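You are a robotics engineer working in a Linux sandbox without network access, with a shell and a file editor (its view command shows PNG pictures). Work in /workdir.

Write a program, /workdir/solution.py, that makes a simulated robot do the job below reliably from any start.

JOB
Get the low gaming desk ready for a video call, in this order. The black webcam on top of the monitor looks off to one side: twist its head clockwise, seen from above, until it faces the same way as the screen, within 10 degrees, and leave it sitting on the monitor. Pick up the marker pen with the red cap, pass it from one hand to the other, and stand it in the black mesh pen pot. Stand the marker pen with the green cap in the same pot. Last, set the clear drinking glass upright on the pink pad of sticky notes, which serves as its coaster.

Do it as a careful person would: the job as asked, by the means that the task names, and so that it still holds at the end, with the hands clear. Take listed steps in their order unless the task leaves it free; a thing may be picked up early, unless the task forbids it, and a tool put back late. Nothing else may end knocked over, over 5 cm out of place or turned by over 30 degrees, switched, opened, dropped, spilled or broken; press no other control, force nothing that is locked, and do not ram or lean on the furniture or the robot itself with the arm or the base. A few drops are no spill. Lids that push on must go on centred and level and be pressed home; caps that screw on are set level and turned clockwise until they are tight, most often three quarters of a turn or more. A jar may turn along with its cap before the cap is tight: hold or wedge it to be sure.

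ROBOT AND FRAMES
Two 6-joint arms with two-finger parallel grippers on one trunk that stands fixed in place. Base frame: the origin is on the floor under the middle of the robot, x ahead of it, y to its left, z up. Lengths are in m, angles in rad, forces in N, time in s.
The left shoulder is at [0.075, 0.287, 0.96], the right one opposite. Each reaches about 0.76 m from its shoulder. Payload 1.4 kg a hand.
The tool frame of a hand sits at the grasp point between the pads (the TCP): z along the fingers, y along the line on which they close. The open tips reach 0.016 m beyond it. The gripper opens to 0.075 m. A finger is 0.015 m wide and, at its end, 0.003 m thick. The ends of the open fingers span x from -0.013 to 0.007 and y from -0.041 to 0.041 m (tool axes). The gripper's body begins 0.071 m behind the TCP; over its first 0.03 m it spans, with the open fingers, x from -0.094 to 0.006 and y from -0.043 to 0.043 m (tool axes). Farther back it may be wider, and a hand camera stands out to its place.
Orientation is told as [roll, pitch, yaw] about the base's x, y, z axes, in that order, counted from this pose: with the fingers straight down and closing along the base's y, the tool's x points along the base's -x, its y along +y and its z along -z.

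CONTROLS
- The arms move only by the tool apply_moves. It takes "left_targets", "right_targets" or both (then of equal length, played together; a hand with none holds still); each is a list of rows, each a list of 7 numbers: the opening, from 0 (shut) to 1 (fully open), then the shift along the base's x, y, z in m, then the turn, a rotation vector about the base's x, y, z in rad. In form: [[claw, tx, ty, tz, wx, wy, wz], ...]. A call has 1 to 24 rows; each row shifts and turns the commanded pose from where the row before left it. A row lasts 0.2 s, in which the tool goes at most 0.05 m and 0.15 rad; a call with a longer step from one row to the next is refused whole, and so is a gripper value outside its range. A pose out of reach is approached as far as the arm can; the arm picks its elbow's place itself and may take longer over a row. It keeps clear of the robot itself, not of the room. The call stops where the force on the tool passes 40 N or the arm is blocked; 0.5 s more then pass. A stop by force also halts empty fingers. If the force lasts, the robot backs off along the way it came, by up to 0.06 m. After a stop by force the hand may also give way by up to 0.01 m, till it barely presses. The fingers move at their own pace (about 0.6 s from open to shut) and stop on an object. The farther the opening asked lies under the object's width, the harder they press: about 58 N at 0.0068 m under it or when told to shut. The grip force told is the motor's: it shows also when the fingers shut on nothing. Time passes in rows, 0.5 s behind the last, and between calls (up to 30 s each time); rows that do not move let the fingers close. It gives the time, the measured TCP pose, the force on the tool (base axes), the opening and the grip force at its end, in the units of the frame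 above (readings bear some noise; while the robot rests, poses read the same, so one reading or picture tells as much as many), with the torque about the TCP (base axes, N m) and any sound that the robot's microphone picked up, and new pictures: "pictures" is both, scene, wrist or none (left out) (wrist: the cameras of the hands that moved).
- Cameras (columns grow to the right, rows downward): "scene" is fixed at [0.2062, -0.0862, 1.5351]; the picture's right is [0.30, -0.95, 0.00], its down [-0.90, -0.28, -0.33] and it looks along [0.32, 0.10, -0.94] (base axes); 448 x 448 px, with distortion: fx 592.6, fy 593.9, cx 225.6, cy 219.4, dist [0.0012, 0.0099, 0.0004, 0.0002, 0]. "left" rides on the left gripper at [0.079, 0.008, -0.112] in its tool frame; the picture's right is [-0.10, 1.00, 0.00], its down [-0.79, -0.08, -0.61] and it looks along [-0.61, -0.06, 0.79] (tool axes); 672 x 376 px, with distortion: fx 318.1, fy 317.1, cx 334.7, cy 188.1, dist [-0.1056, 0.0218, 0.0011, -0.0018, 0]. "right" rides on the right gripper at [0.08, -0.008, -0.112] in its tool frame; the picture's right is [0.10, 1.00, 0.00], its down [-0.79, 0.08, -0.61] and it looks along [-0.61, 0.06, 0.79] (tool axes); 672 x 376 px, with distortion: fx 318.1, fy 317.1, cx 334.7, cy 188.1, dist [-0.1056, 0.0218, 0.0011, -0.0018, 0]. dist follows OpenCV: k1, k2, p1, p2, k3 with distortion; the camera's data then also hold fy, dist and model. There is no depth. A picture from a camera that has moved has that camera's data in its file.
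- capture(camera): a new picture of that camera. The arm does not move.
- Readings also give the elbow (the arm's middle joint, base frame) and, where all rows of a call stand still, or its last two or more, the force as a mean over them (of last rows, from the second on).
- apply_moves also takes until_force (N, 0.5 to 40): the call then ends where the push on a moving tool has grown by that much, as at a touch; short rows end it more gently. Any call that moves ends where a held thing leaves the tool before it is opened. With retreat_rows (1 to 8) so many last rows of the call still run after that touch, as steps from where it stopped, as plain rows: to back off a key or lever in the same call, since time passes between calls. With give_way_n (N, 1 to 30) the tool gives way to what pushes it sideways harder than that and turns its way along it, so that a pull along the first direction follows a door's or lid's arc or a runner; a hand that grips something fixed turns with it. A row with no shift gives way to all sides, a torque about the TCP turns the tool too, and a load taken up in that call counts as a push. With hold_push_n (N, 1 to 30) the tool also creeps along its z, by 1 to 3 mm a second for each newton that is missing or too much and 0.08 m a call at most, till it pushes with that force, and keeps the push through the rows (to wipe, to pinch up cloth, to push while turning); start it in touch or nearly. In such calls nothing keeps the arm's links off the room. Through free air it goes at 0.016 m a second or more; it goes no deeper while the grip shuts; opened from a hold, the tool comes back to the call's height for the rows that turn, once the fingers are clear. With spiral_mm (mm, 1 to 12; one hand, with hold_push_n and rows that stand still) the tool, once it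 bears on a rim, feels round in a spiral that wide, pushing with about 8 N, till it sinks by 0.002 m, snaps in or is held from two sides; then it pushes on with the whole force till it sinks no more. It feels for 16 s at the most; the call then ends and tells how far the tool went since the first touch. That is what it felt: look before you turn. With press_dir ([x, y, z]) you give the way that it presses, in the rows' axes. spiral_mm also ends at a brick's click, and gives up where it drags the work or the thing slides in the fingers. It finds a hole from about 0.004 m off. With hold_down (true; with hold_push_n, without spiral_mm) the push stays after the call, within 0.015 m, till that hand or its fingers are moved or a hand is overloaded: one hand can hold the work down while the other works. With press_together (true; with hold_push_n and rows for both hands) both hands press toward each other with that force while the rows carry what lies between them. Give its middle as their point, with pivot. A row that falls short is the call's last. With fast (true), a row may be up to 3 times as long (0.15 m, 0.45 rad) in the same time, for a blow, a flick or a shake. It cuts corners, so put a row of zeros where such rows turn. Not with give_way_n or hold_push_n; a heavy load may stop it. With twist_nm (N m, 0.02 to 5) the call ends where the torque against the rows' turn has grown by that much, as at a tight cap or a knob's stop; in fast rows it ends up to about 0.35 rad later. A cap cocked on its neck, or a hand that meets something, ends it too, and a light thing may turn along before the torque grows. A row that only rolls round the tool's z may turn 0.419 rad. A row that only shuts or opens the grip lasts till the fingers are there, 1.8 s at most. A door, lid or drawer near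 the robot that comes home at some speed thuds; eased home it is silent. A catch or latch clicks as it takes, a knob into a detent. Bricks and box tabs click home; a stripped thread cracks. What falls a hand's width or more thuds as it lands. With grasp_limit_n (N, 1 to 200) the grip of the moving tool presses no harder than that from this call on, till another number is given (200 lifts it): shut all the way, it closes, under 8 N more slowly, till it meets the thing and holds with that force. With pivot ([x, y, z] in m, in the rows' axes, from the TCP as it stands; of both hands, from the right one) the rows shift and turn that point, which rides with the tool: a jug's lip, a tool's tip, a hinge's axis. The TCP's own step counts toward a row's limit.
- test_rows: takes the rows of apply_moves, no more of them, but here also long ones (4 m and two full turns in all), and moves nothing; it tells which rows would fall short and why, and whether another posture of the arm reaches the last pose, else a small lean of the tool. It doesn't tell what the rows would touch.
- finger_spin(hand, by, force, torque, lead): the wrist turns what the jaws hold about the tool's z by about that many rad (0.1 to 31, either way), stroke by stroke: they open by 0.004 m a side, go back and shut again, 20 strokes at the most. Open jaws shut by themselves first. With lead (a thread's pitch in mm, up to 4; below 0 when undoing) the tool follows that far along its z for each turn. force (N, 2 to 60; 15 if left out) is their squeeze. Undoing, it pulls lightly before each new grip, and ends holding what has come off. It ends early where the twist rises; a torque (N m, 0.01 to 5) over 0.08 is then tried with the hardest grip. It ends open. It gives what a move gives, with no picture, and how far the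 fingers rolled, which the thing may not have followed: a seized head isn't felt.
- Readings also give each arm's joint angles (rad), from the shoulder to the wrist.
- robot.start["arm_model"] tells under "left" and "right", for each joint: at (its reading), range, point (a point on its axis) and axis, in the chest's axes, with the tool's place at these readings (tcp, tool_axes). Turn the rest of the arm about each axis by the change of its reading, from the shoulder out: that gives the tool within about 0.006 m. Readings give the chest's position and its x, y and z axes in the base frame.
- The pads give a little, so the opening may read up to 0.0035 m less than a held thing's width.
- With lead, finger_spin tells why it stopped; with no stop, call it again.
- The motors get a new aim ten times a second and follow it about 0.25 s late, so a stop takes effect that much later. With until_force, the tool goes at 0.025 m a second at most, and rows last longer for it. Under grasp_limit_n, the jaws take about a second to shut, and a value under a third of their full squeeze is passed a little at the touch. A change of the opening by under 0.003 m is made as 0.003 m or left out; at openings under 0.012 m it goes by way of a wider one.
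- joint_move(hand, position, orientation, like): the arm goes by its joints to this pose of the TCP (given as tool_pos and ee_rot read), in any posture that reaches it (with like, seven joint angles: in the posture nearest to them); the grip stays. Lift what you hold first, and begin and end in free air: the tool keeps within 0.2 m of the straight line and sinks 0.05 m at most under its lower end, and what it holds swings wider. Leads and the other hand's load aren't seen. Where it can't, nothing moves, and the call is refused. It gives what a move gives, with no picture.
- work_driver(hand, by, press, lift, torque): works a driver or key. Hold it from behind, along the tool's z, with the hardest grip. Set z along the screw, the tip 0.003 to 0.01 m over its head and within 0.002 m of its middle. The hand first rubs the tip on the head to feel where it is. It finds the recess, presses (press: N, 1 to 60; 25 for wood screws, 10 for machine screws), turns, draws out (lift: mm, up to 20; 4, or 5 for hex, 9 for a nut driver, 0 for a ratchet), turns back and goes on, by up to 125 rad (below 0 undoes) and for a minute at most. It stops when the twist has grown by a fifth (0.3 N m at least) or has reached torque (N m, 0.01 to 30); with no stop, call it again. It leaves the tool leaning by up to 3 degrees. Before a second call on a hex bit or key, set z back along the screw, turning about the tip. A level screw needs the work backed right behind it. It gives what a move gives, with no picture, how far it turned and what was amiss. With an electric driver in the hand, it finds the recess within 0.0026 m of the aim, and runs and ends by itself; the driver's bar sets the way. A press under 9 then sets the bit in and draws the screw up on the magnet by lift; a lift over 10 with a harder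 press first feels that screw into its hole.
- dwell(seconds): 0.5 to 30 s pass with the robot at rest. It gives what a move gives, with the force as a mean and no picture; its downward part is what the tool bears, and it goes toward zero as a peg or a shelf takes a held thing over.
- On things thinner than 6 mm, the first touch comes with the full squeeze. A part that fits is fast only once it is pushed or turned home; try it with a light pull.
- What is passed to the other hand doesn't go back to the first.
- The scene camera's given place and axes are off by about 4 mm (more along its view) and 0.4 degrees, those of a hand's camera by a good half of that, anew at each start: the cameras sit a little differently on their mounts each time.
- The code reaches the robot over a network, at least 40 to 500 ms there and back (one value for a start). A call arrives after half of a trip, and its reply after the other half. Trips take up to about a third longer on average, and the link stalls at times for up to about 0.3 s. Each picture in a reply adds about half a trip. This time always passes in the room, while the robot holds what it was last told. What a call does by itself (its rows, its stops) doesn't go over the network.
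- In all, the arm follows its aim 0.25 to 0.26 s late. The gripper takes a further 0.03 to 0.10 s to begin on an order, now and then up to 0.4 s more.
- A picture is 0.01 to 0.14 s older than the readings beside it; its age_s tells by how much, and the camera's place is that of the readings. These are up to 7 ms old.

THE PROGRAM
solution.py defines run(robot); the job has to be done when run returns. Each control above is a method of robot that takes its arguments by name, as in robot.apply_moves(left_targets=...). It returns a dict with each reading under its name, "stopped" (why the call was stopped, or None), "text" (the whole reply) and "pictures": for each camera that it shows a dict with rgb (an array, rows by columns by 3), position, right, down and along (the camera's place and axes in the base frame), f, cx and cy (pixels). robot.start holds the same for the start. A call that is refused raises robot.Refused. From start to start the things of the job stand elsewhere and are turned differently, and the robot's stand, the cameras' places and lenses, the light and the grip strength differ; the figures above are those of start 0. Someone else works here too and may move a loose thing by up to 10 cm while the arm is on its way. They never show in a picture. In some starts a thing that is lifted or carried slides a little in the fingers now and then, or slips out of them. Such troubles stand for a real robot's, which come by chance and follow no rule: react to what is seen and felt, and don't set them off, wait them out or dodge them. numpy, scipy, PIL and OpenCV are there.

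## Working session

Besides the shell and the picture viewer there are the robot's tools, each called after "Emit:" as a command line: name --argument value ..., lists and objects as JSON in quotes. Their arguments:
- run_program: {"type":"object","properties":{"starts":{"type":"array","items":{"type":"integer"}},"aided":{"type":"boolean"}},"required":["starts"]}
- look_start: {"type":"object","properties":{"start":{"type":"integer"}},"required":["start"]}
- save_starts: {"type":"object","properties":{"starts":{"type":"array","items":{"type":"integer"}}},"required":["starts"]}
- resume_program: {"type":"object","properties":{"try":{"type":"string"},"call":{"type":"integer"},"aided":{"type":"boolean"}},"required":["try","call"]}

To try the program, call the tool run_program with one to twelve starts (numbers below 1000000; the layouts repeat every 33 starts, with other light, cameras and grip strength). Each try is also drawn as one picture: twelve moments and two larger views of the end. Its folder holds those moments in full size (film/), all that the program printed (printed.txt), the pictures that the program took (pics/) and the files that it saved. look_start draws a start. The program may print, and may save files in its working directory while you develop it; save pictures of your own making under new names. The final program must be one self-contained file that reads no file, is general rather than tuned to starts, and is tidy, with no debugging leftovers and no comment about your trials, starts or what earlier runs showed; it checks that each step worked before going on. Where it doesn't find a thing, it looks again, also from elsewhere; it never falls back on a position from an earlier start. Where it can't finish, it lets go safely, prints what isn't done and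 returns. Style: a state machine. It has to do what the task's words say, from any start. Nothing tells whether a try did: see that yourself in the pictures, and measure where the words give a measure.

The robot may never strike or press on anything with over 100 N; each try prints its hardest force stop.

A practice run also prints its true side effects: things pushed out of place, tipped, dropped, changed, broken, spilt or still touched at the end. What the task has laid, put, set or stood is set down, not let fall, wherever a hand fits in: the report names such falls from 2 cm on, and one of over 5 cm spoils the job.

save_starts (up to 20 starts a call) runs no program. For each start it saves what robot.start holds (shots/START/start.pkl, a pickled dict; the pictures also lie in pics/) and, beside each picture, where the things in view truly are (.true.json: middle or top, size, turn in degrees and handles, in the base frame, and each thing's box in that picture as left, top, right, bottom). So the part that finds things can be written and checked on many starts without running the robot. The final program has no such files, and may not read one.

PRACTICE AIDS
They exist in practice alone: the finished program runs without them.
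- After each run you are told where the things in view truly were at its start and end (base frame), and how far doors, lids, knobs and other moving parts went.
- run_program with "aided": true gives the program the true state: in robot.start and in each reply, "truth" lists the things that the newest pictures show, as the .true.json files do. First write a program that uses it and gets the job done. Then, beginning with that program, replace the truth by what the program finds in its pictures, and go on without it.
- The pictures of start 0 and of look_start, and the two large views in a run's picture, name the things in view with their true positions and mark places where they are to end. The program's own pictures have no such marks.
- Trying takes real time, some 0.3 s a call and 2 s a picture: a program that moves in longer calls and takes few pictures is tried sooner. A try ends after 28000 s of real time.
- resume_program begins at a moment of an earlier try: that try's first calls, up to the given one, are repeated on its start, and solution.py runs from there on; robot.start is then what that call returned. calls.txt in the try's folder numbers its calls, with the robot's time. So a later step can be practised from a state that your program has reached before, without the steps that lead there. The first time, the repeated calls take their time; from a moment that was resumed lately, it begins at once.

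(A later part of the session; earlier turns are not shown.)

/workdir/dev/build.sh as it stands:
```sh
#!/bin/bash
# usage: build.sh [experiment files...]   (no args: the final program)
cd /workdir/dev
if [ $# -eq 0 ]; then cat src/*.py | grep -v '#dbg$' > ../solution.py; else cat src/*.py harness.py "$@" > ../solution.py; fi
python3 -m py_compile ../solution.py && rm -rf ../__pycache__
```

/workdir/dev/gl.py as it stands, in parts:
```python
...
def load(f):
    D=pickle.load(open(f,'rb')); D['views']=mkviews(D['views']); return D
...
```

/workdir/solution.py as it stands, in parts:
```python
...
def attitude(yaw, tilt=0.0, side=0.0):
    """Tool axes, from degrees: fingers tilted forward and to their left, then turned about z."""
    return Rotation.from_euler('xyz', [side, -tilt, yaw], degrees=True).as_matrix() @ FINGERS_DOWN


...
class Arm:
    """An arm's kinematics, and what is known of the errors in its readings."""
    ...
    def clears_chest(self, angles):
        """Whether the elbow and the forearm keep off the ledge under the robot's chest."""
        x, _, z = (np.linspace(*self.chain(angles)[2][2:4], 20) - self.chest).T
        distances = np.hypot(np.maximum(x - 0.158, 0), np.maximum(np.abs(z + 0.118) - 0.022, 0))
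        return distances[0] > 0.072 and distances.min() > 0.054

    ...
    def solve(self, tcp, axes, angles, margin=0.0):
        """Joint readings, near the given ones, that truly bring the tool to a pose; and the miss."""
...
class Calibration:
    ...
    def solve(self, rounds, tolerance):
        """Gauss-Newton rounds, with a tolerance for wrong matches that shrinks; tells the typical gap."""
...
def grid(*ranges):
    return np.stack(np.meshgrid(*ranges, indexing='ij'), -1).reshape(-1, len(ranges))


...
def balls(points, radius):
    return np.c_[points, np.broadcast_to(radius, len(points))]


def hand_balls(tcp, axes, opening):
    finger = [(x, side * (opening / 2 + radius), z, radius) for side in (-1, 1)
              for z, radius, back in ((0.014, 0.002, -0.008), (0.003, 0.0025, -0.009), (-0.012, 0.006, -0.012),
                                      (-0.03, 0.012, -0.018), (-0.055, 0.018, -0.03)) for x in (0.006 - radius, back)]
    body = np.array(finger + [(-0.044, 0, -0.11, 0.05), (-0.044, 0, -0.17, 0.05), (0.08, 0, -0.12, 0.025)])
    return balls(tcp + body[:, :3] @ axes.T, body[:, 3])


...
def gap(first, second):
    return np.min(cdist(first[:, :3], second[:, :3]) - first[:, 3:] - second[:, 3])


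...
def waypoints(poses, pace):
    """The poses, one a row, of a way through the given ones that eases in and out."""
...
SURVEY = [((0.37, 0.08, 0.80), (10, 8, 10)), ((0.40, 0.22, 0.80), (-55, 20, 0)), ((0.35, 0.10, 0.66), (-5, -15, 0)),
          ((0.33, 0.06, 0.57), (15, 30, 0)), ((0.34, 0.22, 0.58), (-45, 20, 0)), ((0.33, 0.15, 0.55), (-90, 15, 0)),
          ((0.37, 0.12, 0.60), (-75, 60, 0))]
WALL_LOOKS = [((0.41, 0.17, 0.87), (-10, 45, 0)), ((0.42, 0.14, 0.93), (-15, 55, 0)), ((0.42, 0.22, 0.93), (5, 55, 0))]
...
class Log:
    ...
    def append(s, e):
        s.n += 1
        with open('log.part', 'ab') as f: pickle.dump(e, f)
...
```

```bash
cd /workdir/dev; cat src/c_move.py; cat x10.py; cat dbg.py; cat harness.py
```

```text
# ---------------------------------------------------------------- room to move
# Bodies are sets of balls: rows of x, y, z and radius.

def balls(points, radius):
    return np.c_[points, np.broadcast_to(radius, len(points))]


def hand_balls(tcp, axes, opening):
    finger = [(x, side * (opening / 2 + radius), z, radius) for side in (-1, 1)
              for z, radius, back in ((0.014, 0.002, -0.008), (0.003, 0.0025, -0.009), (-0.012, 0.006, -0.012),
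                                      (-0.03, 0.012, -0.018), (-0.055, 0.018, -0.03)) for x in (0.006 - radius, back)]
    body = np.array(finger + [(-0.044, 0, -0.11, 0.05), (-0.044, 0, -0.17, 0.05), (0.08, 0, -0.12, 0.025)])
    return balls(tcp + body[:, :3] @ axes.T, body[:, 3])


def pen_balls(pen):
    return balls(pen[:3] + np.linspace(-0.059, 0.059, 20)[:, None] * pen[3:], PEN_RADIUS + 0.0005)


def vessel_balls(rim, depths=(0, 0.03, 0.06, 0.085)):
    ring = rim[:3] + GLASS_RADIUS * heading(np.arange(48) * np.pi / 24)
    return balls(np.vstack([ring - depth * UP for depth in depths]), 0.002)


def gap(first, second):
    return np.min(cdist(first[:, :3], second[:, :3]) - first[:, 3:] - second[:, 3])


# ---------------------------------------------------------------- moving

BRISK, CALM, SLOW = (0.03, 0.1), (0.012, 0.07), (0.004, 0.035)      # shift and turn in a row


def backed(pose, distance, rise=0.0):
    """A pose that lies back along the fingers from another, and higher."""
    return pose[0] - distance * pose[1][:, 2] + rise * UP, pose[1]


def waypoints(poses, pace):
    """The poses, one a row, of a way through the given ones that eases in and out."""
    legs = np.array([np.r_[b[0] - a[0], turn_between(a[1], b[1])] for a, b in zip(poses, poses[1:])])
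    marks = np.r_[0, np.cumsum(np.maximum(norm(legs[:, :3]) / pace[0], norm(legs[:, 3:]) / pace[1]) + 1e-9)]
    count = int(np.ceil(marks[-1])) + 2
    speeds = np.minimum(np.minimum(np.arange(count), np.arange(count)[::-1]) + 1, 3)
    for mark in np.cumsum(speeds) / speeds.sum() * marks[-1]:
        leg = min(np.searchsorted(marks, mark), len(legs)) - 1
        step = legs[leg] * (mark - marks[leg]) / (marks[leg + 1] - marks[leg])
        yield poses[leg][0] + step[:3], turn(step[3:]) @ poses[leg][1]


class Hand:
    """Moves one arm to true poses and takes its pictures.

    Friction holds each joint back behind its command, so the command leads by as much, whichever
    way the joint turns. It also makes up for what the soft joints give under a load, and for
    a remaining bias, which is learnt from where the joints come to rest.
    """

    FRICTION = np.array([0.0025, 0.013, 0.0025, 0.004, 0.005, 0.0035])

    def __init__(self, name, job):
        self.name, self.job = name, job
        self.arm = Arm(name, job.robot.start)
        self.opening = float(np.clip(self.width, 0, FULL_OPENING))
        self.command = self.angles
        self.lead, self.bias = np.zeros(6), np.zeros(6)
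        self.load, self.load_at = 0.0, np.zeros(3)      # the weight that the hand bears, and where, in tool axes

    @property
    def width(self):
        return self.job.reply[self.name + '_width']

    @property
    def angles(self):
        return self.arm.joints(self.job.reply)

    def pose(self):
        return self.arm.true_pose(self.angles)

    def miss(self, tcp, axes):
        at, at_axes = self.pose()
        return np.r_[tcp - at, turn_between(at_axes, axes)]

    def reaches(self, tcp, axes, margin=0.025):
        angles, miss = self.arm.solve(tcp, axes, self.arm.rest, margin)
        return miss < 0.0005 and self.arm.clears_chest(angles)

    def can_follow(self, *poses, margin=0.025):
        """Whether the arm can pass through poses from here, with a little room to spare toward the robot's body."""
        if not all(self.reaches(*pose, margin) for pose in poses[::-1]):
            return False
        aims = [self.arm.chain(self.arm.solve(tcp - [0.006, 0, 0], axes, self.arm.rest, 0.02)[0])[:2]
                for tcp, axes in poses]
        rows = [[1.0, *(aim[0] - last[0]), *turn_between(last[1], aim[1])]
                for last, aim in zip([self.arm.chain(self.command), *aims], aims)]
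        return 'would fall short' not in self.job.robot.test_rows(**{self.name + '_targets': rows})['text']

    def send(self, rows, **options):
        """Plays rows and tells whether all were in reach; if not, the command is left where the hand has got to."""
        robot = self.job.robot
        for part in np.array_split(np.array(rows), (len(rows) + 23) // 24):
            reply = self.job.reply = robot.apply_moves(**{self.name + '_targets': part.tolist()}, **options)
            if reply['stopped'] or any('out of reach' in key for key in reply):
                self.command, self.lead = self.angles, np.zeros(6)
                if reply['stopped']:
                    raise Trouble(f'the {self.name} hand was stopped ({reply["stopped"]})')
                self.job.reply = robot.joint_move(hand=self.name, position=reply[self.name + '_tool_pos'],
                                                  orientation=reply[self.name + '_ee_rot'],
                                                  like=reply[self.name + '_joint angles'])
                return False
        return True

    def round_chest(self, pose, angles):
        """Joint readings for a pose, or for one a little ahead of it where the chest is in the way."""
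        for ahead in np.r_[np.arange(0, 0.05, 0.002), 0]:
            bent = self.arm.solve(pose[0] + [ahead, 0, 0], pose[1], angles, 0.004)[0]
            if self.arm.clears_chest(bent):
                break
        return bent

    def move(self, *goals, pace=BRISK, free=True, load=None):
        """Takes the TCP through poses, to bear `load` at their end; `free` says that it presses on nothing."""
        angles, rows, poses = self.angles, [], list(waypoints([self.pose(), *goals], pace))
        aim = self.arm.chain(self.command)[:2]
        for pose, self.load in zip(poses, np.linspace(self.load, self.load if load is None else load, len(poses))):
            before, angles = angles, self.round_chest(pose, angles)
            self.lead = np.clip(self.lead + 8 * (angles - before), -self.FRICTION, self.FRICTION)
            self.command = np.clip(angles + self.lead + self.bias - self.load * self.arm.sag(angles, self.load_at),
                                   self.arm.stops[0] + 0.001, self.arm.stops[1] - 0.001)
            last, aim = aim, self.arm.chain(self.command)[:2]
            step = np.r_[aim[0] - last[0], turn_between(last[1], aim[1])]
            parts = int(max(norm(step[:3]) / 0.048, norm(step[3:]) / 0.145)) + 1
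            rows += [[self.opening / FULL_OPENING, *(step / parts)]] * parts
        if not self.send(rows):
            note('SHORT', self.name, self.miss(*goals[-1]) * [1e3, 1e3, 1e3, 57.3, 57.3, 57.3])  #dbg
            if not free or norm(self.miss(*goals[-1])[:3]) > 0.015:
                raise Trouble(f'the {self.name} hand does not reach that far')
        elif free:
            MISSES.append((round(1e3 * norm(self.arm.true_pose(angles)[0] - self.pose()[0]), 1).item(), round(1e3 * norm(goals[-1][0] - self.pose()[0]), 1).item(), LOG.n))  #dbg
            if norm(self.arm.true_pose(angles)[0] - self.pose()[0]) > 0.02:
                raise Trouble(f'the {self.name} hand is held back')
            self.bias = np.clip(self.bias + 0.6 * (angles - self.angles), -0.04, 0.04)

    def settle(self, pose, tolerance=0.001, tries=5):
        """Moves to a pose close by, and works off what it then still misses."""
        for _ in range(tries):
            miss = self.miss(*pose)
            if norm(miss[:3]) < tolerance and norm(miss[3:]) < 15 * tolerance:
                break
            self.move(pose, pace=SLOW)
        if norm(self.miss(*pose)[:3]) > 0.007:
            raise Trouble(f'the {self.name} hand does not get to its place')

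    def creep(self, pose, distance, steps):
        """Comes along the fingers to a pose in steps, and takes one back where it strays or is held up."""
        step = 1
        for _ in range(steps + 6):
            goal = backed(pose, distance * (1 - step / steps))
            self.move(goal, pace=SLOW)
            step = step + 1 if norm(self.miss(*goal)[:3]) < 0.004 else max(step - 1, 0)
            if step > steps:
                return
        raise Trouble(f'something is in the way of the {self.name} hand')

    def grip(self, opening, force=None):
        """Sets the jaws' opening, with a limit to their squeeze, and waits till they are there."""
        self.opening = float(np.clip(opening, 0, FULL_OPENING))
        self.send([[self.opening / FULL_OPENING, 0, 0, 0, 0, 0, 0]] * 3, **({'grasp_limit_n': force} if force else {}))

    def picture(self):
        return View(self.arm, {**self.job.reply, **self.job.robot.capture(camera=self.name)})

    def look(self):
        """A picture that is tied to the earlier ones, which also tells where the hand truly is."""
        view = self.picture()
        self.job.calibration.add(view)
        self.job.calibration.solve(6, 0.012)
        view.update()
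        self.arm.slack = view.slack
        return view
# fault injection: the grip on the glass goes slack once, somewhere on the long carry
del STEPS[1]
old_set = Job.set_glass; done = []
def set_glass(self):
    hand = self.holder
    if done or norm(self.goal - self.glass[:3]) < 0.07 or hand is self.left: return old_set(self)
    done.append(1)
    t = {t['name']: t for t in self.robot.start['truth']}
    pot = tuple(int(round(v * 1000)) for v in t['pen pot']['centre'][:2]) if 'pen pot' in t else None
    mode = {(355, -88): 'B', (348, -88): 'C', (352, -100): 'D'}.get(pot, 'A')
    print('mode', mode, pot)
    first, up, over, last = self.carry_poses(hand, self.glass, self.taking, self.goal, self.setting)
    way = {'A': [backed(first, 0, 0.06)], 'B': [up], 'C': [up, ((up[0] + over[0]) / 2, over[1])], 'D': [up, over]}[mode]
    hand.move(*way, pace=CALM)
    hand.grip(0, 1); hand.grip(0.012); hand.grip(0, 40)
    self.check_held(hand)
Job.set_glass = set_glass
def short(t):
    return f"{t['name'][:3]}{(np.array(t['centre'])*1000).round().astype(int).tolist()}".replace(' ', '') + (f" now {t['now']}" if 'now' in t else f" y{t['yaw']:.0f} t{t['tilt']}")
NAMES = lambda tag: ['webcam head', 'webcam'] if tag[0] == 'h' else ['tumbler', 'sticky notes', 'pen pot'] if tag[0] == 'g' else ['marker pen']
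def mark(self, tag, n='left', goal=None, camera=None):
    self.robot.tag = tag
    r = self.robot.capture(camera=camera or n)
    h = getattr(self, n)
    o = [tag, n[0], (h.pose()[0] * 1000).round(1), 'w', round(h.width * 1000, 1), 'g', self.reply[n + '_gripper_force']]
    if goal is not None: o += ['miss', h.miss(*goal) * [1e3, 1e3, 1e3, 57, 57, 57]]
    o += [short(t) for t in r.get('truth') or [] if t['name'] in NAMES(tag)]
    o += [l for l in self.reply['text'].split('\n') if 'sound' in l]
    note(*o); self.robot.tag = ''
Job.mark = mark


# ================================================================ development harness
import pickle, traceback, time, os
np.set_printoptions(precision=1, suppress=True, linewidth=170)
class Log:
    n = 0
    def append(s, e):
        s.n += 1
        with open('log.part', 'ab') as f: pickle.dump(e, f)
LOG = Log(); MISSES = []
def note(*a):
    with open('notes.txt', 'a') as f: f.write(' '.join(str(x) for x in a) + '\n')
class Spy:
    def __init__(s, robot):
        s._r = robot; s.start = robot.start; s.Refused = robot.Refused; s.tag = ''
        LOG.append(('start', 'start', {}, robot.start))
    def __getattr__(s, name):
        f = getattr(s._r, name)
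        def call(**kw):
            r = f(**kw); LOG.append((s.tag, name, kw, r)); return r
        return call
main = RUN = run
def run(robot):
    spy = Spy(robot)
    try:
        main(spy)
    except Exception:
        print(traceback.format_exc()[-700:])
    finally:
        note('misses', sorted(MISSES)[-3:], sorted(MISSES, key=lambda m: m[1])[-3:])
        with open('log.part', 'rb') as f: L = [pickle.load(f) for _ in range(LOG.n)]
        pickle.dump(L, open('log.pkl', 'wb')); os.remove('log.part')
```

```bash
cd /workdir; ls runs/041_start7; python3 - <<'E'
import pickle,numpy as np
L=pickle.load(open('runs/041_start7/log.pkl','rb'))
last=None
for i,(tag,name,kw,r) in enumerate(L):
    for t in (r.get('truth') or []):
        if t['name']=='webcam head':
            s=(np.round(np.array(t['centre'])*1000,1).tolist(), t.get('yaw'), t.get('tilt'), t.get('now'))
            print(i,tag,name,kw.get('camera'),s) if s!=last else None
            last=s; li=i
print(li,len(L))
E
cat runs/041_start7/notes.txt | head -60
```

```text
calls.txt
film
film.png
log.pkl
notes.txt
pics
printed.txt
solution.py
0 start start None ([513.0, 96.0, 739.0], None, None, 40.0)
25  apply_moves None ([514.0, 95.0, 739.0], None, None, 38.9)
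475 476
== survey call 1
survey [472.1  17.1 537.5] [ 275.6 -140.1  324.4] 0.91 [262.5 -38.8 409.8] 0.66 [278.9  94.2 403.8] [268.3  93.9 411.9] [292.3  94.1 411.7]
== find_pen call 36
seek pen [270.7  93.2 410. ] [ -0.4 -57.3  -1.3] 1.06
== pick_pen call 42
near [ 270.3   92.3  410.   -11.2 -999.7  -21.9] [1.04]
near [ 270.4   92.   410.   -12.4 -999.7  -21.8] [1.0]
at l [269.5  97.  418. ] w 24.0 g 0.0 miss [-1.   0.1 -0.9 -0.1  0.1  0. ] mar[293,90,409] y-90 t0 mar[317,90,409] y-90 t0
up l [269.7  96.4 458.6] w 15.9 g 29.4 mar[290,89,450] y-90 t16 mar[317,90,409] y-90 t0
== pass_pen call 57
hold [ -2.2   0.    8.2 -64. ] -> [ -1.5  -0.6   9.5 -65.6] [0.49, 0.25, 0.73]
take r [337.  -24.7 576.3] w 39.9 g 0.0 miss [ 1.1 -0.4 -0.   0.2 -0.1 -0.2] mar[361,7,541] y-90 t48 mar[317,90,409] y-90 t0
taken r [337.3 -24.3 575.5] w 19.3 g 28.8 mar[361,8,541] y-90 t48 mar[317,90,409] y-90 t0
== stand_pen call 70
way [-15.  11.  20.  -6.] room [59.5, 27.1, 19.9, 16.0, 11.9, 9.0]
hold [  12.1    0.    44.9 -165.2] -> [  10.8   -1.5   48.4 -165.7] [0.6, 0.74]
pot [262.  -37.3 409.8] 0.69
way [ 0. 11. 20. -6.] room [59.5, 27.1, 19.9, 16.0, 11.9, 9.0]
in r [258.3 -45.9 436. ] w 19.3 g 28.8 miss [ 0.5  1.1 -0.6 -0.1  0.1 -0.2] mar[296,-49,386] y-177 t78 mar[317,90,409] y-90 t0
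== check_pen call 88
check [261.5 -38.7 409.8] 0.53 [ 250.   -45.2  382.7 -428.3  -39.5  902.8] 0.76 1.0
checked r [222.8 -39.3 580.2] w 75.0 g 0.1 mar[279,-49,376] y-180 t65 mar[317,90,409] y-90 t0
== find_pen call 95
seek pen [293.5  91.7 409.1] [ -0.5 -57.3  -1.7] 1.01
== pick_pen call 102
near [ 292.9   91.5  409.1  -20.6 -999.3  -32.5] [0.96]
near [ 293.1   91.5  409.1  -18.4 -999.3  -31.2] [0.91]
at l [292.9  96.2 416.4] w 33.8 g 0.1 miss [ 0.3  0.3 -0.2 -0.1 -0.1  0.1] mar[279,-49,376] y-180 t65 mar[317,90,409] y-90 t0
up l [293.7  97.2 456.3] w 15.9 g 27.4 mar[279,-49,376] y-180 t65 mar[315,91,449] y-90 t0
== pass_pen call 119
hold [ -1.    0.    8.  -63.3] -> [ -2.2  -0.2   8.9 -66.1] [0.45, 0.21, 0.64]
take r [341.7 -21.3 580. ] w 40.0 g 0.0 miss [ 0.2 -0.9 -0.7 -0.1  0.1 -0. ] mar[279,-49,376] y-180 t65 mar[365,11,544] y-90 t46
taken r [341.3 -21.3 580.4] w 19.1 g 29.7 mar[279,-49,376] y-180 t65 mar[364,11,544] y-90 t47
== stand_pen call 134
way [45. 11. 20. 15.] room [27.1, 10.1, 6.4, 6.2, 4.9, 4.7]
hold [  13.7    0.    45.2 -164.9] -> [  11.9   -0.6   48.5 -166.5] [0.63, 0.9]
pot [261.1 -37.3 409.8] 0.62
way [30. 11. 20. 12.] room [29.1, 13.2, 7.8, 4.7, 4.1, 4.1]
in r [254.1 -27.9 435.8] w 19.1 g 29.0 miss [-0.5 -1.5  0.3 -0.3  0.3  0. ] mar[279,-49,376] y-180 t65 mar[290,-26,386] y-152 t78
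== check_pen call 154
check [261.9 -39.1 409.8] 0.53 [ 247.8  -28.1  384.4 -357.6 -104.2  928. ] 0.74 0.8
checked r [224.5 -33.9 580.8] w 74.8 g 0.0 mar[285,-50,374] y-173 t61 mar[277,-28,377] y-162 t67
== find_glass call 161
seek glass [277.9  92.2 403.8] [] 0.67
seek pad [ 274.8 -141.8  321.8] [-0.9] 0.89
gfound r [ 224.4 -189.4  607.5] w 74.8 g 0.1 pen[290,-43,357] y-99 t0 tum[305,90,354] y-90 t0 sti[305,-145,313] y-90 t0
== pick_glass call 176
plan left [ 0. 25.  7.] [289.8  52.9 403.8] 0.0
near [277.2  92.5 403.8] 0.57
gat l [273.6 128.9 396.6] w 19.6 g 0.0 miss [-0.4 -0.4  0.1  0.  -0.  -0.1] pen[290,-43,357] y-99 t0 tum[305,90,354] y-90 t0 sti[305,-145,313] y-90 t0
ggrip l [274.4 128.6 396.1] w 5.0 g 49.6 miss [-1.2 -0.1  0.6  0.   0.1 -0.1] pen[290,-43,357] y-99 t0 tum[303,90,355] y-93 t1 sti[305,-145,313] y-90 t0
gup l [277.8 125.1 418.4] w 5.0 g 49.7 miss [-4.6  3.4 -1.7  0.7  0.7 -0.2] pen[290,-43,357] y-99 t0 tum[306,87,376] y-93 t1 sti[305,-145,313] y-90 t0
== set_glass call 277
ghover l [288.9  85.9 418.4] w 5.0 g 49.7 miss [-3.1  3.  -1.6  0.4  0.6  0.1] pen[290,-43,357] y-99 t0 tum[317,49,376] y-93 t1 sti[305,-145,313] y-90 t0
gdown l [284.2  89.9 396.9] w 4.8 g 49.8 miss [ 1.6 -1.1 -0.1  0.1 -0.2  0.1] pen[290,-43,357] y-99 t0 tum[312,52,355] y-93 t1 sti[305,-145,313] y-90 t0
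grest l [283.9  90.1 396.1] w 4.8 g 49.7 miss [ 1.9 -1.2  0.8 -0.2 -0.3  0.1] pen[290,-43,357] y-99 t0 tum[312,52,355] y-93 t1 sti[305,-145,313] y-90 t0
gout l [275.   93.8 495.2] w 15.8 g 0.1 pen[290,-43,357] y-99 t0 tum[312,53,354] y-91 t0 sti[305,-145,313] y-90 t0
== find_glass call 292
seek glass [286.1  54.9 403.8] [] 0.61
seek pad [ 275.6 -141.6  321.8] [-0.7] 0.9
```

```bash
cd /workdir; python3 - <<'E'
import pickle,numpy as np
L=pickle.load(open('runs/041_start7/log.pkl','rb'))
for i,(tag,name,kw,r) in enumerate(L[:40]):
    w=[(np.round(np.array(t['centre'])*1000,1).tolist(), t.get('now')) for t in (r.get('truth') or []) if t['name']=='webcam head']
    print(i,name,kw.get('camera'),[k for k in kw if 'targets' in k], r.get('left_tool_pos'), r.get('left_elbow'), r.get('left_wrist_force'), w, r.get('stopped'))
E
grep -n "def trust_readings" -A12 dev/src/a_core.py
```

```text
0 start None [] [0.3311, 0.2177, 0.97] [0.1299, 0.2822, 1.2188] [-0.3, -0.1, -0.1] [([513.0, 96.0, 739.0], 40.0)] None
1 apply_moves None ['left_targets'] [0.3404, 0.259, 0.9489] [0.1359, 0.2903, 1.218] [0.2, -0.5, 0.8] [([513.0, 96.0, 739.0], 40.0)] None
2 apply_moves None ['right_targets'] [0.3403, 0.259, 0.9488] [0.1359, 0.2903, 1.218] [0.4, -0.5, 1.7] [([513.0, 96.0, 739.0], 40.0)] None
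3 capture right [] None None None [([513.0, 96.0, 739.0], 40.0)] None
4 apply_moves None ['right_targets'] [0.3402, 0.2591, 0.9487] [0.1359, 0.2903, 1.218] [-1.0, -1.1, 1.2] [([513.0, 96.0, 739.0], 40.0)] None
5 capture right [] None None None [([513.0, 96.0, 739.0], 40.0)] None
6 apply_moves None ['right_targets'] [0.3401, 0.2592, 0.9485] [0.1359, 0.2903, 1.218] [-0.6, -0.2, 1.0] [([513.0, 96.0, 739.0], 40.0)] None
7 capture right [] None None None [([513.0, 96.0, 739.0], 40.0)] None
8 apply_moves None ['right_targets'] [0.3398, 0.2595, 0.9484] [0.1359, 0.2903, 1.218] [-2.0, -0.3, 1.6] [([513.0, 96.0, 739.0], 40.0)] None
9 capture right [] None None None [([513.0, 96.0, 739.0], 40.0)] None
10 apply_moves None ['right_targets'] [0.3397, 0.2595, 0.9483] [0.1359, 0.2903, 1.218] [-0.6, -1.1, 0.5] [([513.0, 96.0, 739.0], 40.0)] None
11 capture right [] None None None [([513.0, 96.0, 739.0], 40.0)] None
12 apply_moves None ['right_targets'] [0.3396, 0.2596, 0.9482] [0.1359, 0.2903, 1.218] [-0.3, -0.3, 1.2] [([513.0, 96.0, 739.0], 40.0)] None
13 capture right [] None None None [([513.0, 96.0, 739.0], 40.0)] None
14 apply_moves None ['right_targets'] [0.3396, 0.2596, 0.9481] [0.1359, 0.2903, 1.218] [-0.3, -0.7, 1.5] [([513.0, 96.0, 739.0], 40.0)] None
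15 capture right [] None None None [([513.0, 96.0, 739.0], 40.0)] None
16 apply_moves None ['right_targets'] [0.3395, 0.2597, 0.948] [0.1359, 0.2903, 1.218] [-0.8, -1.1, 0.9] [([513.0, 96.0, 739.0], 40.0)] None
17 capture right [] None None None [([513.0, 96.0, 739.0], 40.0)] None
18 apply_moves None ['right_targets'] [0.3394, 0.2596, 0.9479] [0.1359, 0.2903, 1.218] [-0.7, -0.6, 1.9] [([513.0, 96.0, 739.0], 40.0)] None
19 apply_moves None ['left_targets'] [0.4101, 0.1706, 0.8695] [0.0939, 0.286, 1.223] [0.3, 1.1, 2.0] [([513.0, 96.0, 739.0], 40.0)] None
20 capture left [] None None None [([513.0, 96.0, 739.0], 40.0)] None
21 apply_moves None ['left_targets'] [0.3693, 0.0807, 0.7985] [0.2169, 0.1849, 1.1589] [-6.7, 4.8, 1.0] [([513.0, 96.0, 739.0], 40.0)] None
22 capture left [] None None None [([513.0, 96.0, 739.0], 40.0)] None
23 apply_moves None ['left_targets'] [0.4018, 0.2183, 0.8021] [0.181, 0.2751, 1.2031] [2.0, -1.7, -0.5] [([513.0, 96.0, 739.0], 40.0)] None
24 capture left [] None None None [([513.0, 96.0, 739.0], 40.0)] None
25 apply_moves None ['left_targets'] [0.3494, 0.1019, 0.6587] [0.293, 0.1721, 1.0571] [-4.6, 2.9, 2.5] [([514.0, 95.0, 739.0], 38.9)] None
26 capture left [] None None None [([514.0, 95.0, 739.0], 38.9)] None
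27 apply_moves None ['left_targets'] [0.3298, 0.059, 0.5689] [0.238, 0.101, 1.0531] [2.1, 0.4, 1.3] [([514.0, 95.0, 739.0], 38.9)] None
28 capture left [] None None None [([514.0, 95.0, 739.0], 38.9)] None
29 apply_moves None ['left_targets'] [0.3415, 0.2189, 0.581] [0.309, 0.2341, 1.075] [-1.3, -1.1, -3.9] [([514.0, 95.0, 739.0], 38.9)] None
30 capture left [] None None None [([514.0, 95.0, 739.0], 38.9)] None
31 apply_moves None ['left_targets'] [0.3296, 0.1509, 0.5493] [0.2969, 0.1701, 1.0452] [0.0, 0.8, 2.0] [([514.0, 95.0, 739.0], 38.9)] None
32 capture left [] None None None [([514.0, 95.0, 739.0], 38.9)] None
33 apply_moves None ['left_targets'] [0.3701, 0.1203, 0.5975] [0.3287, 0.2389, 1.026] [1.5, -0.1, 0.5] [([514.0, 95.0, 739.0], 38.9)] None
34 capture left [] None None None [([514.0, 95.0, 739.0], 38.9)] None
35 apply_moves None ['left_targets'] [0.3477, 0.2508, 0.8608] [0.128, 0.2881, 1.219] [4.4, 1.8, -2.0] [([514.0, 95.0, 739.0], 38.9)] None
36 test_rows None ['left_targets'] None None None [([514.0, 95.0, 739.0], 38.9)] None
37 apply_moves None ['left_targets'] [0.2771, 0.0822, 0.6533] [0.2452, 0.1599, 1.117] [-2.3, 3.8, 4.0] [([514.0, 95.0, 739.0], 38.9)] None
38 capture left [] None None None [([514.0, 95.0, 739.0], 38.9)] None
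39 test_rows None ['left_targets'] None None None [([514.0, 95.0, 739.0], 38.9)] None
75:    def trust_readings(self):
76-        self.offsets = np.zeros(6)      # true minus read joint angles
77-        self.shift = np.zeros(3)        # true minus read place of the TCP, in tool axes
78-        self.mount = np.zeros(3)        # true minus told place of the camera on the hand
79-        self.slack = np.zeros(6)        # further turn and shift of the hand in its present posture
80-
81-    def joints(self, reply):
82-        return np.array(reply[self.name + '_joint angles'])[self.JOINTS]
83-
84-    def chain(self, angles):
85-        """TCP, tool axes, and each joint's point and axis at these joint angles."""
86-        rot, move, points, axes = np.eye(3), np.zeros(3), [], []
87-        for point, axis, angle in zip(self.points, self.axes, angles - self.rest):
```

```bash
cd /workdir; ls shots | wc -l; python3 - <<'E'
import json,glob,numpy as np
seen={}
for d in sorted(glob.glob('shots/*'), key=lambda s:int(s.split('/')[1])):
    T={}
    for f in glob.glob(d+'/pics/*.true.json'):
        j=json.load(open(f))
        items=j if isinstance(j,list) else j.get('things') or j.get('truth') or list(j.values())[0]
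        for t in items: T[t['name']]=t
    k=[(n,np.round(np.array(T[n].get('centre') or T[n].get('top'))*1000).astype(int).tolist(),T[n].get('now')) for n in T if n in('webcam head','monitor')]
    print(d,k)
print(T.keys()); print(T.get('monitor'))
E
sed -n 1,135p dev/src/a_core.py
```

```text
33
shots/0 [('webcam head', [563, 46, 739], 40.0)]
shots/1 [('webcam head', [513, 46, 739], 40.0)]
shots/2 [('webcam head', [613, 96, 739], 40.0)]
shots/3 [('webcam head', [563, 46, 739], 40.0)]
shots/4 [('webcam head', [513, -4, 739], 40.0)]
shots/5 [('webcam head', [563, 96, 739], 40.0)]
shots/6 [('webcam head', [613, 96, 739], 40.0)]
shots/7 [('webcam head', [513, 96, 739], 40.0)]
shots/8 [('webcam head', [513, -4, 739], 40.0)]
shots/9 [('webcam head', [513, 96, 739], 40.0)]
shots/10 [('webcam head', [563, 96, 739], 40.0)]
shots/11 [('webcam head', [563, 46, 739], 40.0)]
shots/12 [('webcam head', [513, 46, 739], 40.0)]
shots/13 [('webcam head', [513, -4, 739], 40.0)]
shots/14 [('webcam head', [513, 96, 739], 40.0)]
shots/15 [('webcam head', [563, 96, 739], 40.0)]
shots/16 [('webcam head', [563, 46, 739], 40.0)]
shots/17 [('webcam head', [513, 46, 739], 40.0)]
shots/18 [('webcam head', [563, 96, 739], 40.0)]
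shots/19 [('webcam head', [563, 46, 739], 40.0)]
shots/20 [('webcam head', [513, 46, 739], 40.0)]
shots/21 [('webcam head', [563, 96, 739], 40.0)]
shots/22 [('webcam head', [563, 46, 739], 40.0)]
shots/23 [('webcam head', [513, 46, 739], 40.0)]
shots/24 [('webcam head', [563, 96, 739], 40.0)]
shots/25 [('webcam head', [563, 46, 739], 40.0)]
shots/26 [('webcam head', [513, 46, 739], 40.0)]
shots/27 [('webcam head', [563, 46, 739], 40.0)]
shots/28 [('webcam head', [513, 46, 739], 40.0)]
shots/29 [('webcam head', [563, 46, 739], 40.0)]
shots/30 [('webcam head', [513, 46, 739], 40.0)]
shots/31 [('webcam head', [563, 46, 739], 40.0)]
shots/32 [('webcam head', [513, 46, 739], 40.0)]
dict_keys(['webcam head', 'marker pen', 'pen pot', 'tumbler', 'sticky notes', 'webcam', 'monitor screen'])
None
"""Gets a gaming desk ready for a video call: webcam, two marker pens, drinking glass.

The arms' readings are off by some degrees, so the hand cameras first survey the desk and the
arms are calibrated from those pictures. Each thing is then found by fitting its shape to fresh
pictures just before it is handled, and each step is checked before the next one begins.
Lengths are in m and angles in rad, unless a name or a comment says degrees.
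"""
from functools import lru_cache

import cv2
import numpy as np
from scipy.spatial.distance import cdist
from scipy.spatial.transform import Rotation

UP = np.array([0.0, 0.0, 1.0])
FINGERS_DOWN = np.diag([-1.0, 1.0, -1.0])
FULL_OPENING = 0.075
TIP_REACH = 0.016
DESK_GUESS = 0.31       # about how high a low desk is; the pictures tell it exactly


class Trouble(Exception):
    """A step did not go as planned."""


# ---------------------------------------------------------------- geometry

def norm(v):
    return np.linalg.norm(v, axis=-1)


def unit(v):
    v = np.asarray(v, float)
    return v / np.maximum(norm(v), 1e-12)[..., None]


def turn(vector):
    return cv2.Rodrigues(np.asarray(vector, float))[0]


def turn_between(start, end):
    return Rotation.from_matrix(end @ start.T).as_rotvec()


def heading(angle):
    return np.stack([np.cos(angle), np.sin(angle), np.zeros_like(angle)], -1)


def attitude(yaw, tilt=0.0, side=0.0):
    """Tool axes, from degrees: fingers tilted forward and to their left, then turned about z."""
    return Rotation.from_euler('xyz', [side, -tilt, yaw], degrees=True).as_matrix() @ FINGERS_DOWN


# ---------------------------------------------------------------- arms and their cameras

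class Arm:
    """An arm's kinematics, and what is known of the errors in its readings."""

    JOINTS = [0, 1, 3, 4, 5, 6]
    STIFFNESS = np.array([80.0, 80.0, 80.0, 10.0, 10.0, 10.0])      # N m a rad

    def __init__(self, name, start):
        model, chest = start['arm_model'][name], np.array(start['chest position'])
        self.name, self.chest = name, chest
        self.rest = np.array(model['at'])[self.JOINTS]
        self.stops = np.array(model['range'])[self.JOINTS].T
        self.low, self.high = self.stops.copy()
        self.low[2] = max(self.low[2], 0.5)     # a straighter elbow gains little reach and may snap through
        self.points = np.array(model['point'])[self.JOINTS] + chest
        self.axes = unit(np.array(model['axis'])[self.JOINTS])
        self.rest_tcp = np.array(model['tcp']) + chest
        self.rest_axes = Rotation.from_matrix(np.array(model['tool_axes']).T).as_matrix()
        self.trust_readings()

    def trust_readings(self):
        self.offsets = np.zeros(6)      # true minus read joint angles
        self.shift = np.zeros(3)        # true minus read place of the TCP, in tool axes
        self.mount = np.zeros(3)        # true minus told place of the camera on the hand
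        self.slack = np.zeros(6)        # further turn and shift of the hand in its present posture

    def joints(self, reply):
        return np.array(reply[self.name + '_joint angles'])[self.JOINTS]

    def chain(self, angles):
        """TCP, tool axes, and each joint's point and axis at these joint angles."""
        rot, move, points, axes = np.eye(3), np.zeros(3), [], []
        for point, axis, angle in zip(self.points, self.axes, angles - self.rest):
            points.append(rot @ point + move)
            axes.append(rot @ axis)
            rot = rot @ turn(axis * angle)
            move = points[-1] - rot @ point
        return rot @ self.rest_tcp + move, rot @ self.rest_axes, np.array(points), np.array(axes)

    def true_pose(self, angles, slack=None):
        slack = self.slack if slack is None else slack
        tcp, axes = self.chain(angles + self.offsets)[:2]
        return tcp + axes @ self.shift + slack[3:], turn(slack[:3]) @ axes

    def clears_chest(self, angles):
        """Whether the elbow and the forearm keep off the ledge under the robot's chest."""
        x, _, z = (np.linspace(*self.chain(angles)[2][2:4], 20) - self.chest).T
        distances = np.hypot(np.maximum(x - 0.158, 0), np.maximum(np.abs(z + 0.118) - 0.022, 0))
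        return distances[0] > 0.072 and distances.min() > 0.054

    def sag(self, angles, offset):
        """How far each joint gives under a newton of weight that hangs at an offset from the TCP, in tool axes."""
        tcp, tool, points, axes = self.chain(angles)
        return np.cross(axes, tcp + tool @ offset - points) @ -UP / self.STIFFNESS

    def solve(self, tcp, axes, angles, margin=0.0):
        """Joint readings, near the given ones, that truly bring the tool to a pose; and the miss."""
        angles = angles.copy()
        for _ in range(60):
            at, at_axes = self.true_pose(angles)
            error = np.r_[tcp - at, 0.15 * turn_between(at_axes, axes)]
            points, joint_axes = self.chain(angles + self.offsets)[2:]
            rates = np.c_[np.cross(joint_axes, at - points), 0.15 * joint_axes].T
            push = error @ rates
            rates[:, ((angles >= self.high - margin) & (push > 0)) | ((angles <= self.low + margin) & (push < 0))] = 0
            step = np.linalg.solve(rates.T @ rates + 1e-4 * np.eye(6), error @ rates)
            if np.abs(step).max() < 1e-5:
                break
            angles = np.clip(angles + step * min(1.0, 0.3 / np.abs(step).max()), self.low + margin, self.high - margin)
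        return angles, norm(error)


class View:
    """A picture of a hand camera, with the place from which it was truly taken."""

    def __init__(self, arm, reply):
        picture = reply['pictures'][arm.name]
        self.arm, self.rgb = arm, picture['rgb']
        self.angles, self.width = arm.joints(reply), reply[arm.name + '_width']
        self.lens = np.array([[picture['f'], 0, picture['cx']], [0, picture['fy'], picture['cy']], [0, 0, 1]])
        self.distortion = np.array(picture['dist'], float)
```

```bash
cd /workdir/dev; ./build.sh; cat > clr.py <<'E'
import sys,pickle,json,glob,numpy as np
sys.path.insert(0,'/workdir')
import importlib.util
spec=importlib.util.spec_from_file_location('S','/workdir/solution.py'); S=importlib.util.module_from_spec(spec); spec.loader.exec_module(S)
sys.dont_write_bytecode=True
np.set_printoptions(precision=0,suppress=True,linewidth=150)
st=pickle.load(open('/workdir/shots/7/start.pkl','rb'))
for f in glob.glob('/workdir/shots/7/pics/*.true.json'):
    j=json.load(open(f)); items=j if isinstance(j,list) else j.get('things') or j.get('truth') or list(j.values())[0]
    for t in items:
        if t['name'] in('monitor screen','webcam','webcam head'): print({k:v for k,v in t.items() if k!='box'})
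def obstacles():
    B=[]
    for y in (-0.004,0.046,0.096):
        a=np.array([-np.sin(np.radians(40)),np.cos(np.radians(40)),0])
        B.append(S.balls(np.array([0.513,y,0.739])+np.linspace(-0.032,0.032,9)[:,None]*a,0.0165))
    return np.vstack(B)
W=obstacles()
M=S.balls(S.grid([0.502],np.arange(-0.33,0.33,0.01),np.arange(0.39,0.715,0.01)),0.002)
def box(tcp,axes):
    g=S.grid([-0.094,-0.05,0.006],[-0.043,0,0.043],[-0.071,-0.101,-0.14,-0.18])
    return S.balls(tcp+g@axes.T,0.0)
def check(SURVEY):
  for name in('left','right'):
    arm=S.Arm(name,st)
    def mir(tcp,ang):
        return (np.array(tcp),S.attitude(*ang)) if name=='left' else (np.array([tcp[0],2*S.MIDDLE_Y-tcp[1],tcp[2]]),S.attitude(-ang[0],ang[1],-ang[2]))
    P=[mir(*p) for p in [S.WALL_LOOKS[0]]+SURVEY+[S.PARKED]]
    out=[]
    for a,b in zip(P,P[1:]):
        ws=list(S.waypoints([a,b],S.CALM))
        out.append([min(S.gap(S.hand_balls(*p,0.003),O) for p in ws) for O in (W,M)]+[min(S.gap(box(*p),O) for p in ws) for O in (W,M)])
    print(name); print(np.array(out).T*1000, [arm.solve(*p,arm.rest,0.025)[1]<5e-4 and arm.clears_chest(arm.solve(*p,arm.rest,0.025)[0]) for p in P])
if __name__=='__main__': check(S.SURVEY)
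E
python3 -B clr.py
```

```text
{'name': 'webcam head', 'centre': [0.513, 0.096, 0.739], 'handles': [[0.513, 0.095, 0.745]], 'moves': 'turns', 'axis': [0.05, -0.01, 1.0], 'pivot': [0.511, 0.095, 0.72], 'now': 40.0, 'shut_open': [-60.0, 60.0]}
{'name': 'webcam', 'centre': [0.519, 0.096, 0.695], 'size': [0.04, 0.044, 0.05], 'yaw': -90.0, 'tilt': 3, 'foot_top_z': [0.668, 0.721]}
{'name': 'webcam head', 'centre': [0.513, 0.096, 0.739], 'handles': [[0.513, 0.095, 0.745]], 'moves': 'turns', 'axis': [0.05, -0.01, 1.0], 'pivot': [0.511, 0.095, 0.72], 'now': 40.0, 'shut_open': [-60.0, 60.0]}
{'name': 'webcam', 'centre': [0.519, 0.096, 0.695], 'size': [0.04, 0.044, 0.05], 'yaw': -90.0, 'tilt': 3, 'foot_top_z': [0.668, 0.721]}
{'name': 'webcam head', 'centre': [0.513, 0.096, 0.739], 'handles': [[0.513, 0.095, 0.745]], 'moves': 'turns', 'axis': [0.05, -0.01, 1.0], 'pivot': [0.511, 0.095, 0.72], 'now': 40.0, 'shut_open': [-60.0, 60.0]}
{'name': 'webcam', 'centre': [0.519, 0.096, 0.695], 'size': [0.04, 0.044, 0.05], 'yaw': -90.0, 'tilt': 3, 'foot_top_z': [0.668, 0.721]}
left
[[104.  93.  11.  12. 105.  99.  97.  96.]
 [140. 118.  41.  43. 107. 108.  99.  99.]
 [124. 125.   9.  11. 102.  91.  74.  72.]
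 [168. 168.  35.  39.  84.  85.  93.  92.]] [np.True_, np.True_, np.True_, np.True_, np.True_, np.True_, np.True_, np.True_, np.True_]
right
[[168. 170. 110. 111. 172. 213. 213. 230.]
 [140. 118.  41.  43. 107. 108.  99.  99.]
 [158. 159.  95.  96. 155. 197. 194. 210.]
 [168. 168.  35.  39.  84.  85.  93.  92.]] [np.True_, np.True_, np.True_, np.True_, np.True_, np.True_, np.True_, np.True_, np.True_]
```

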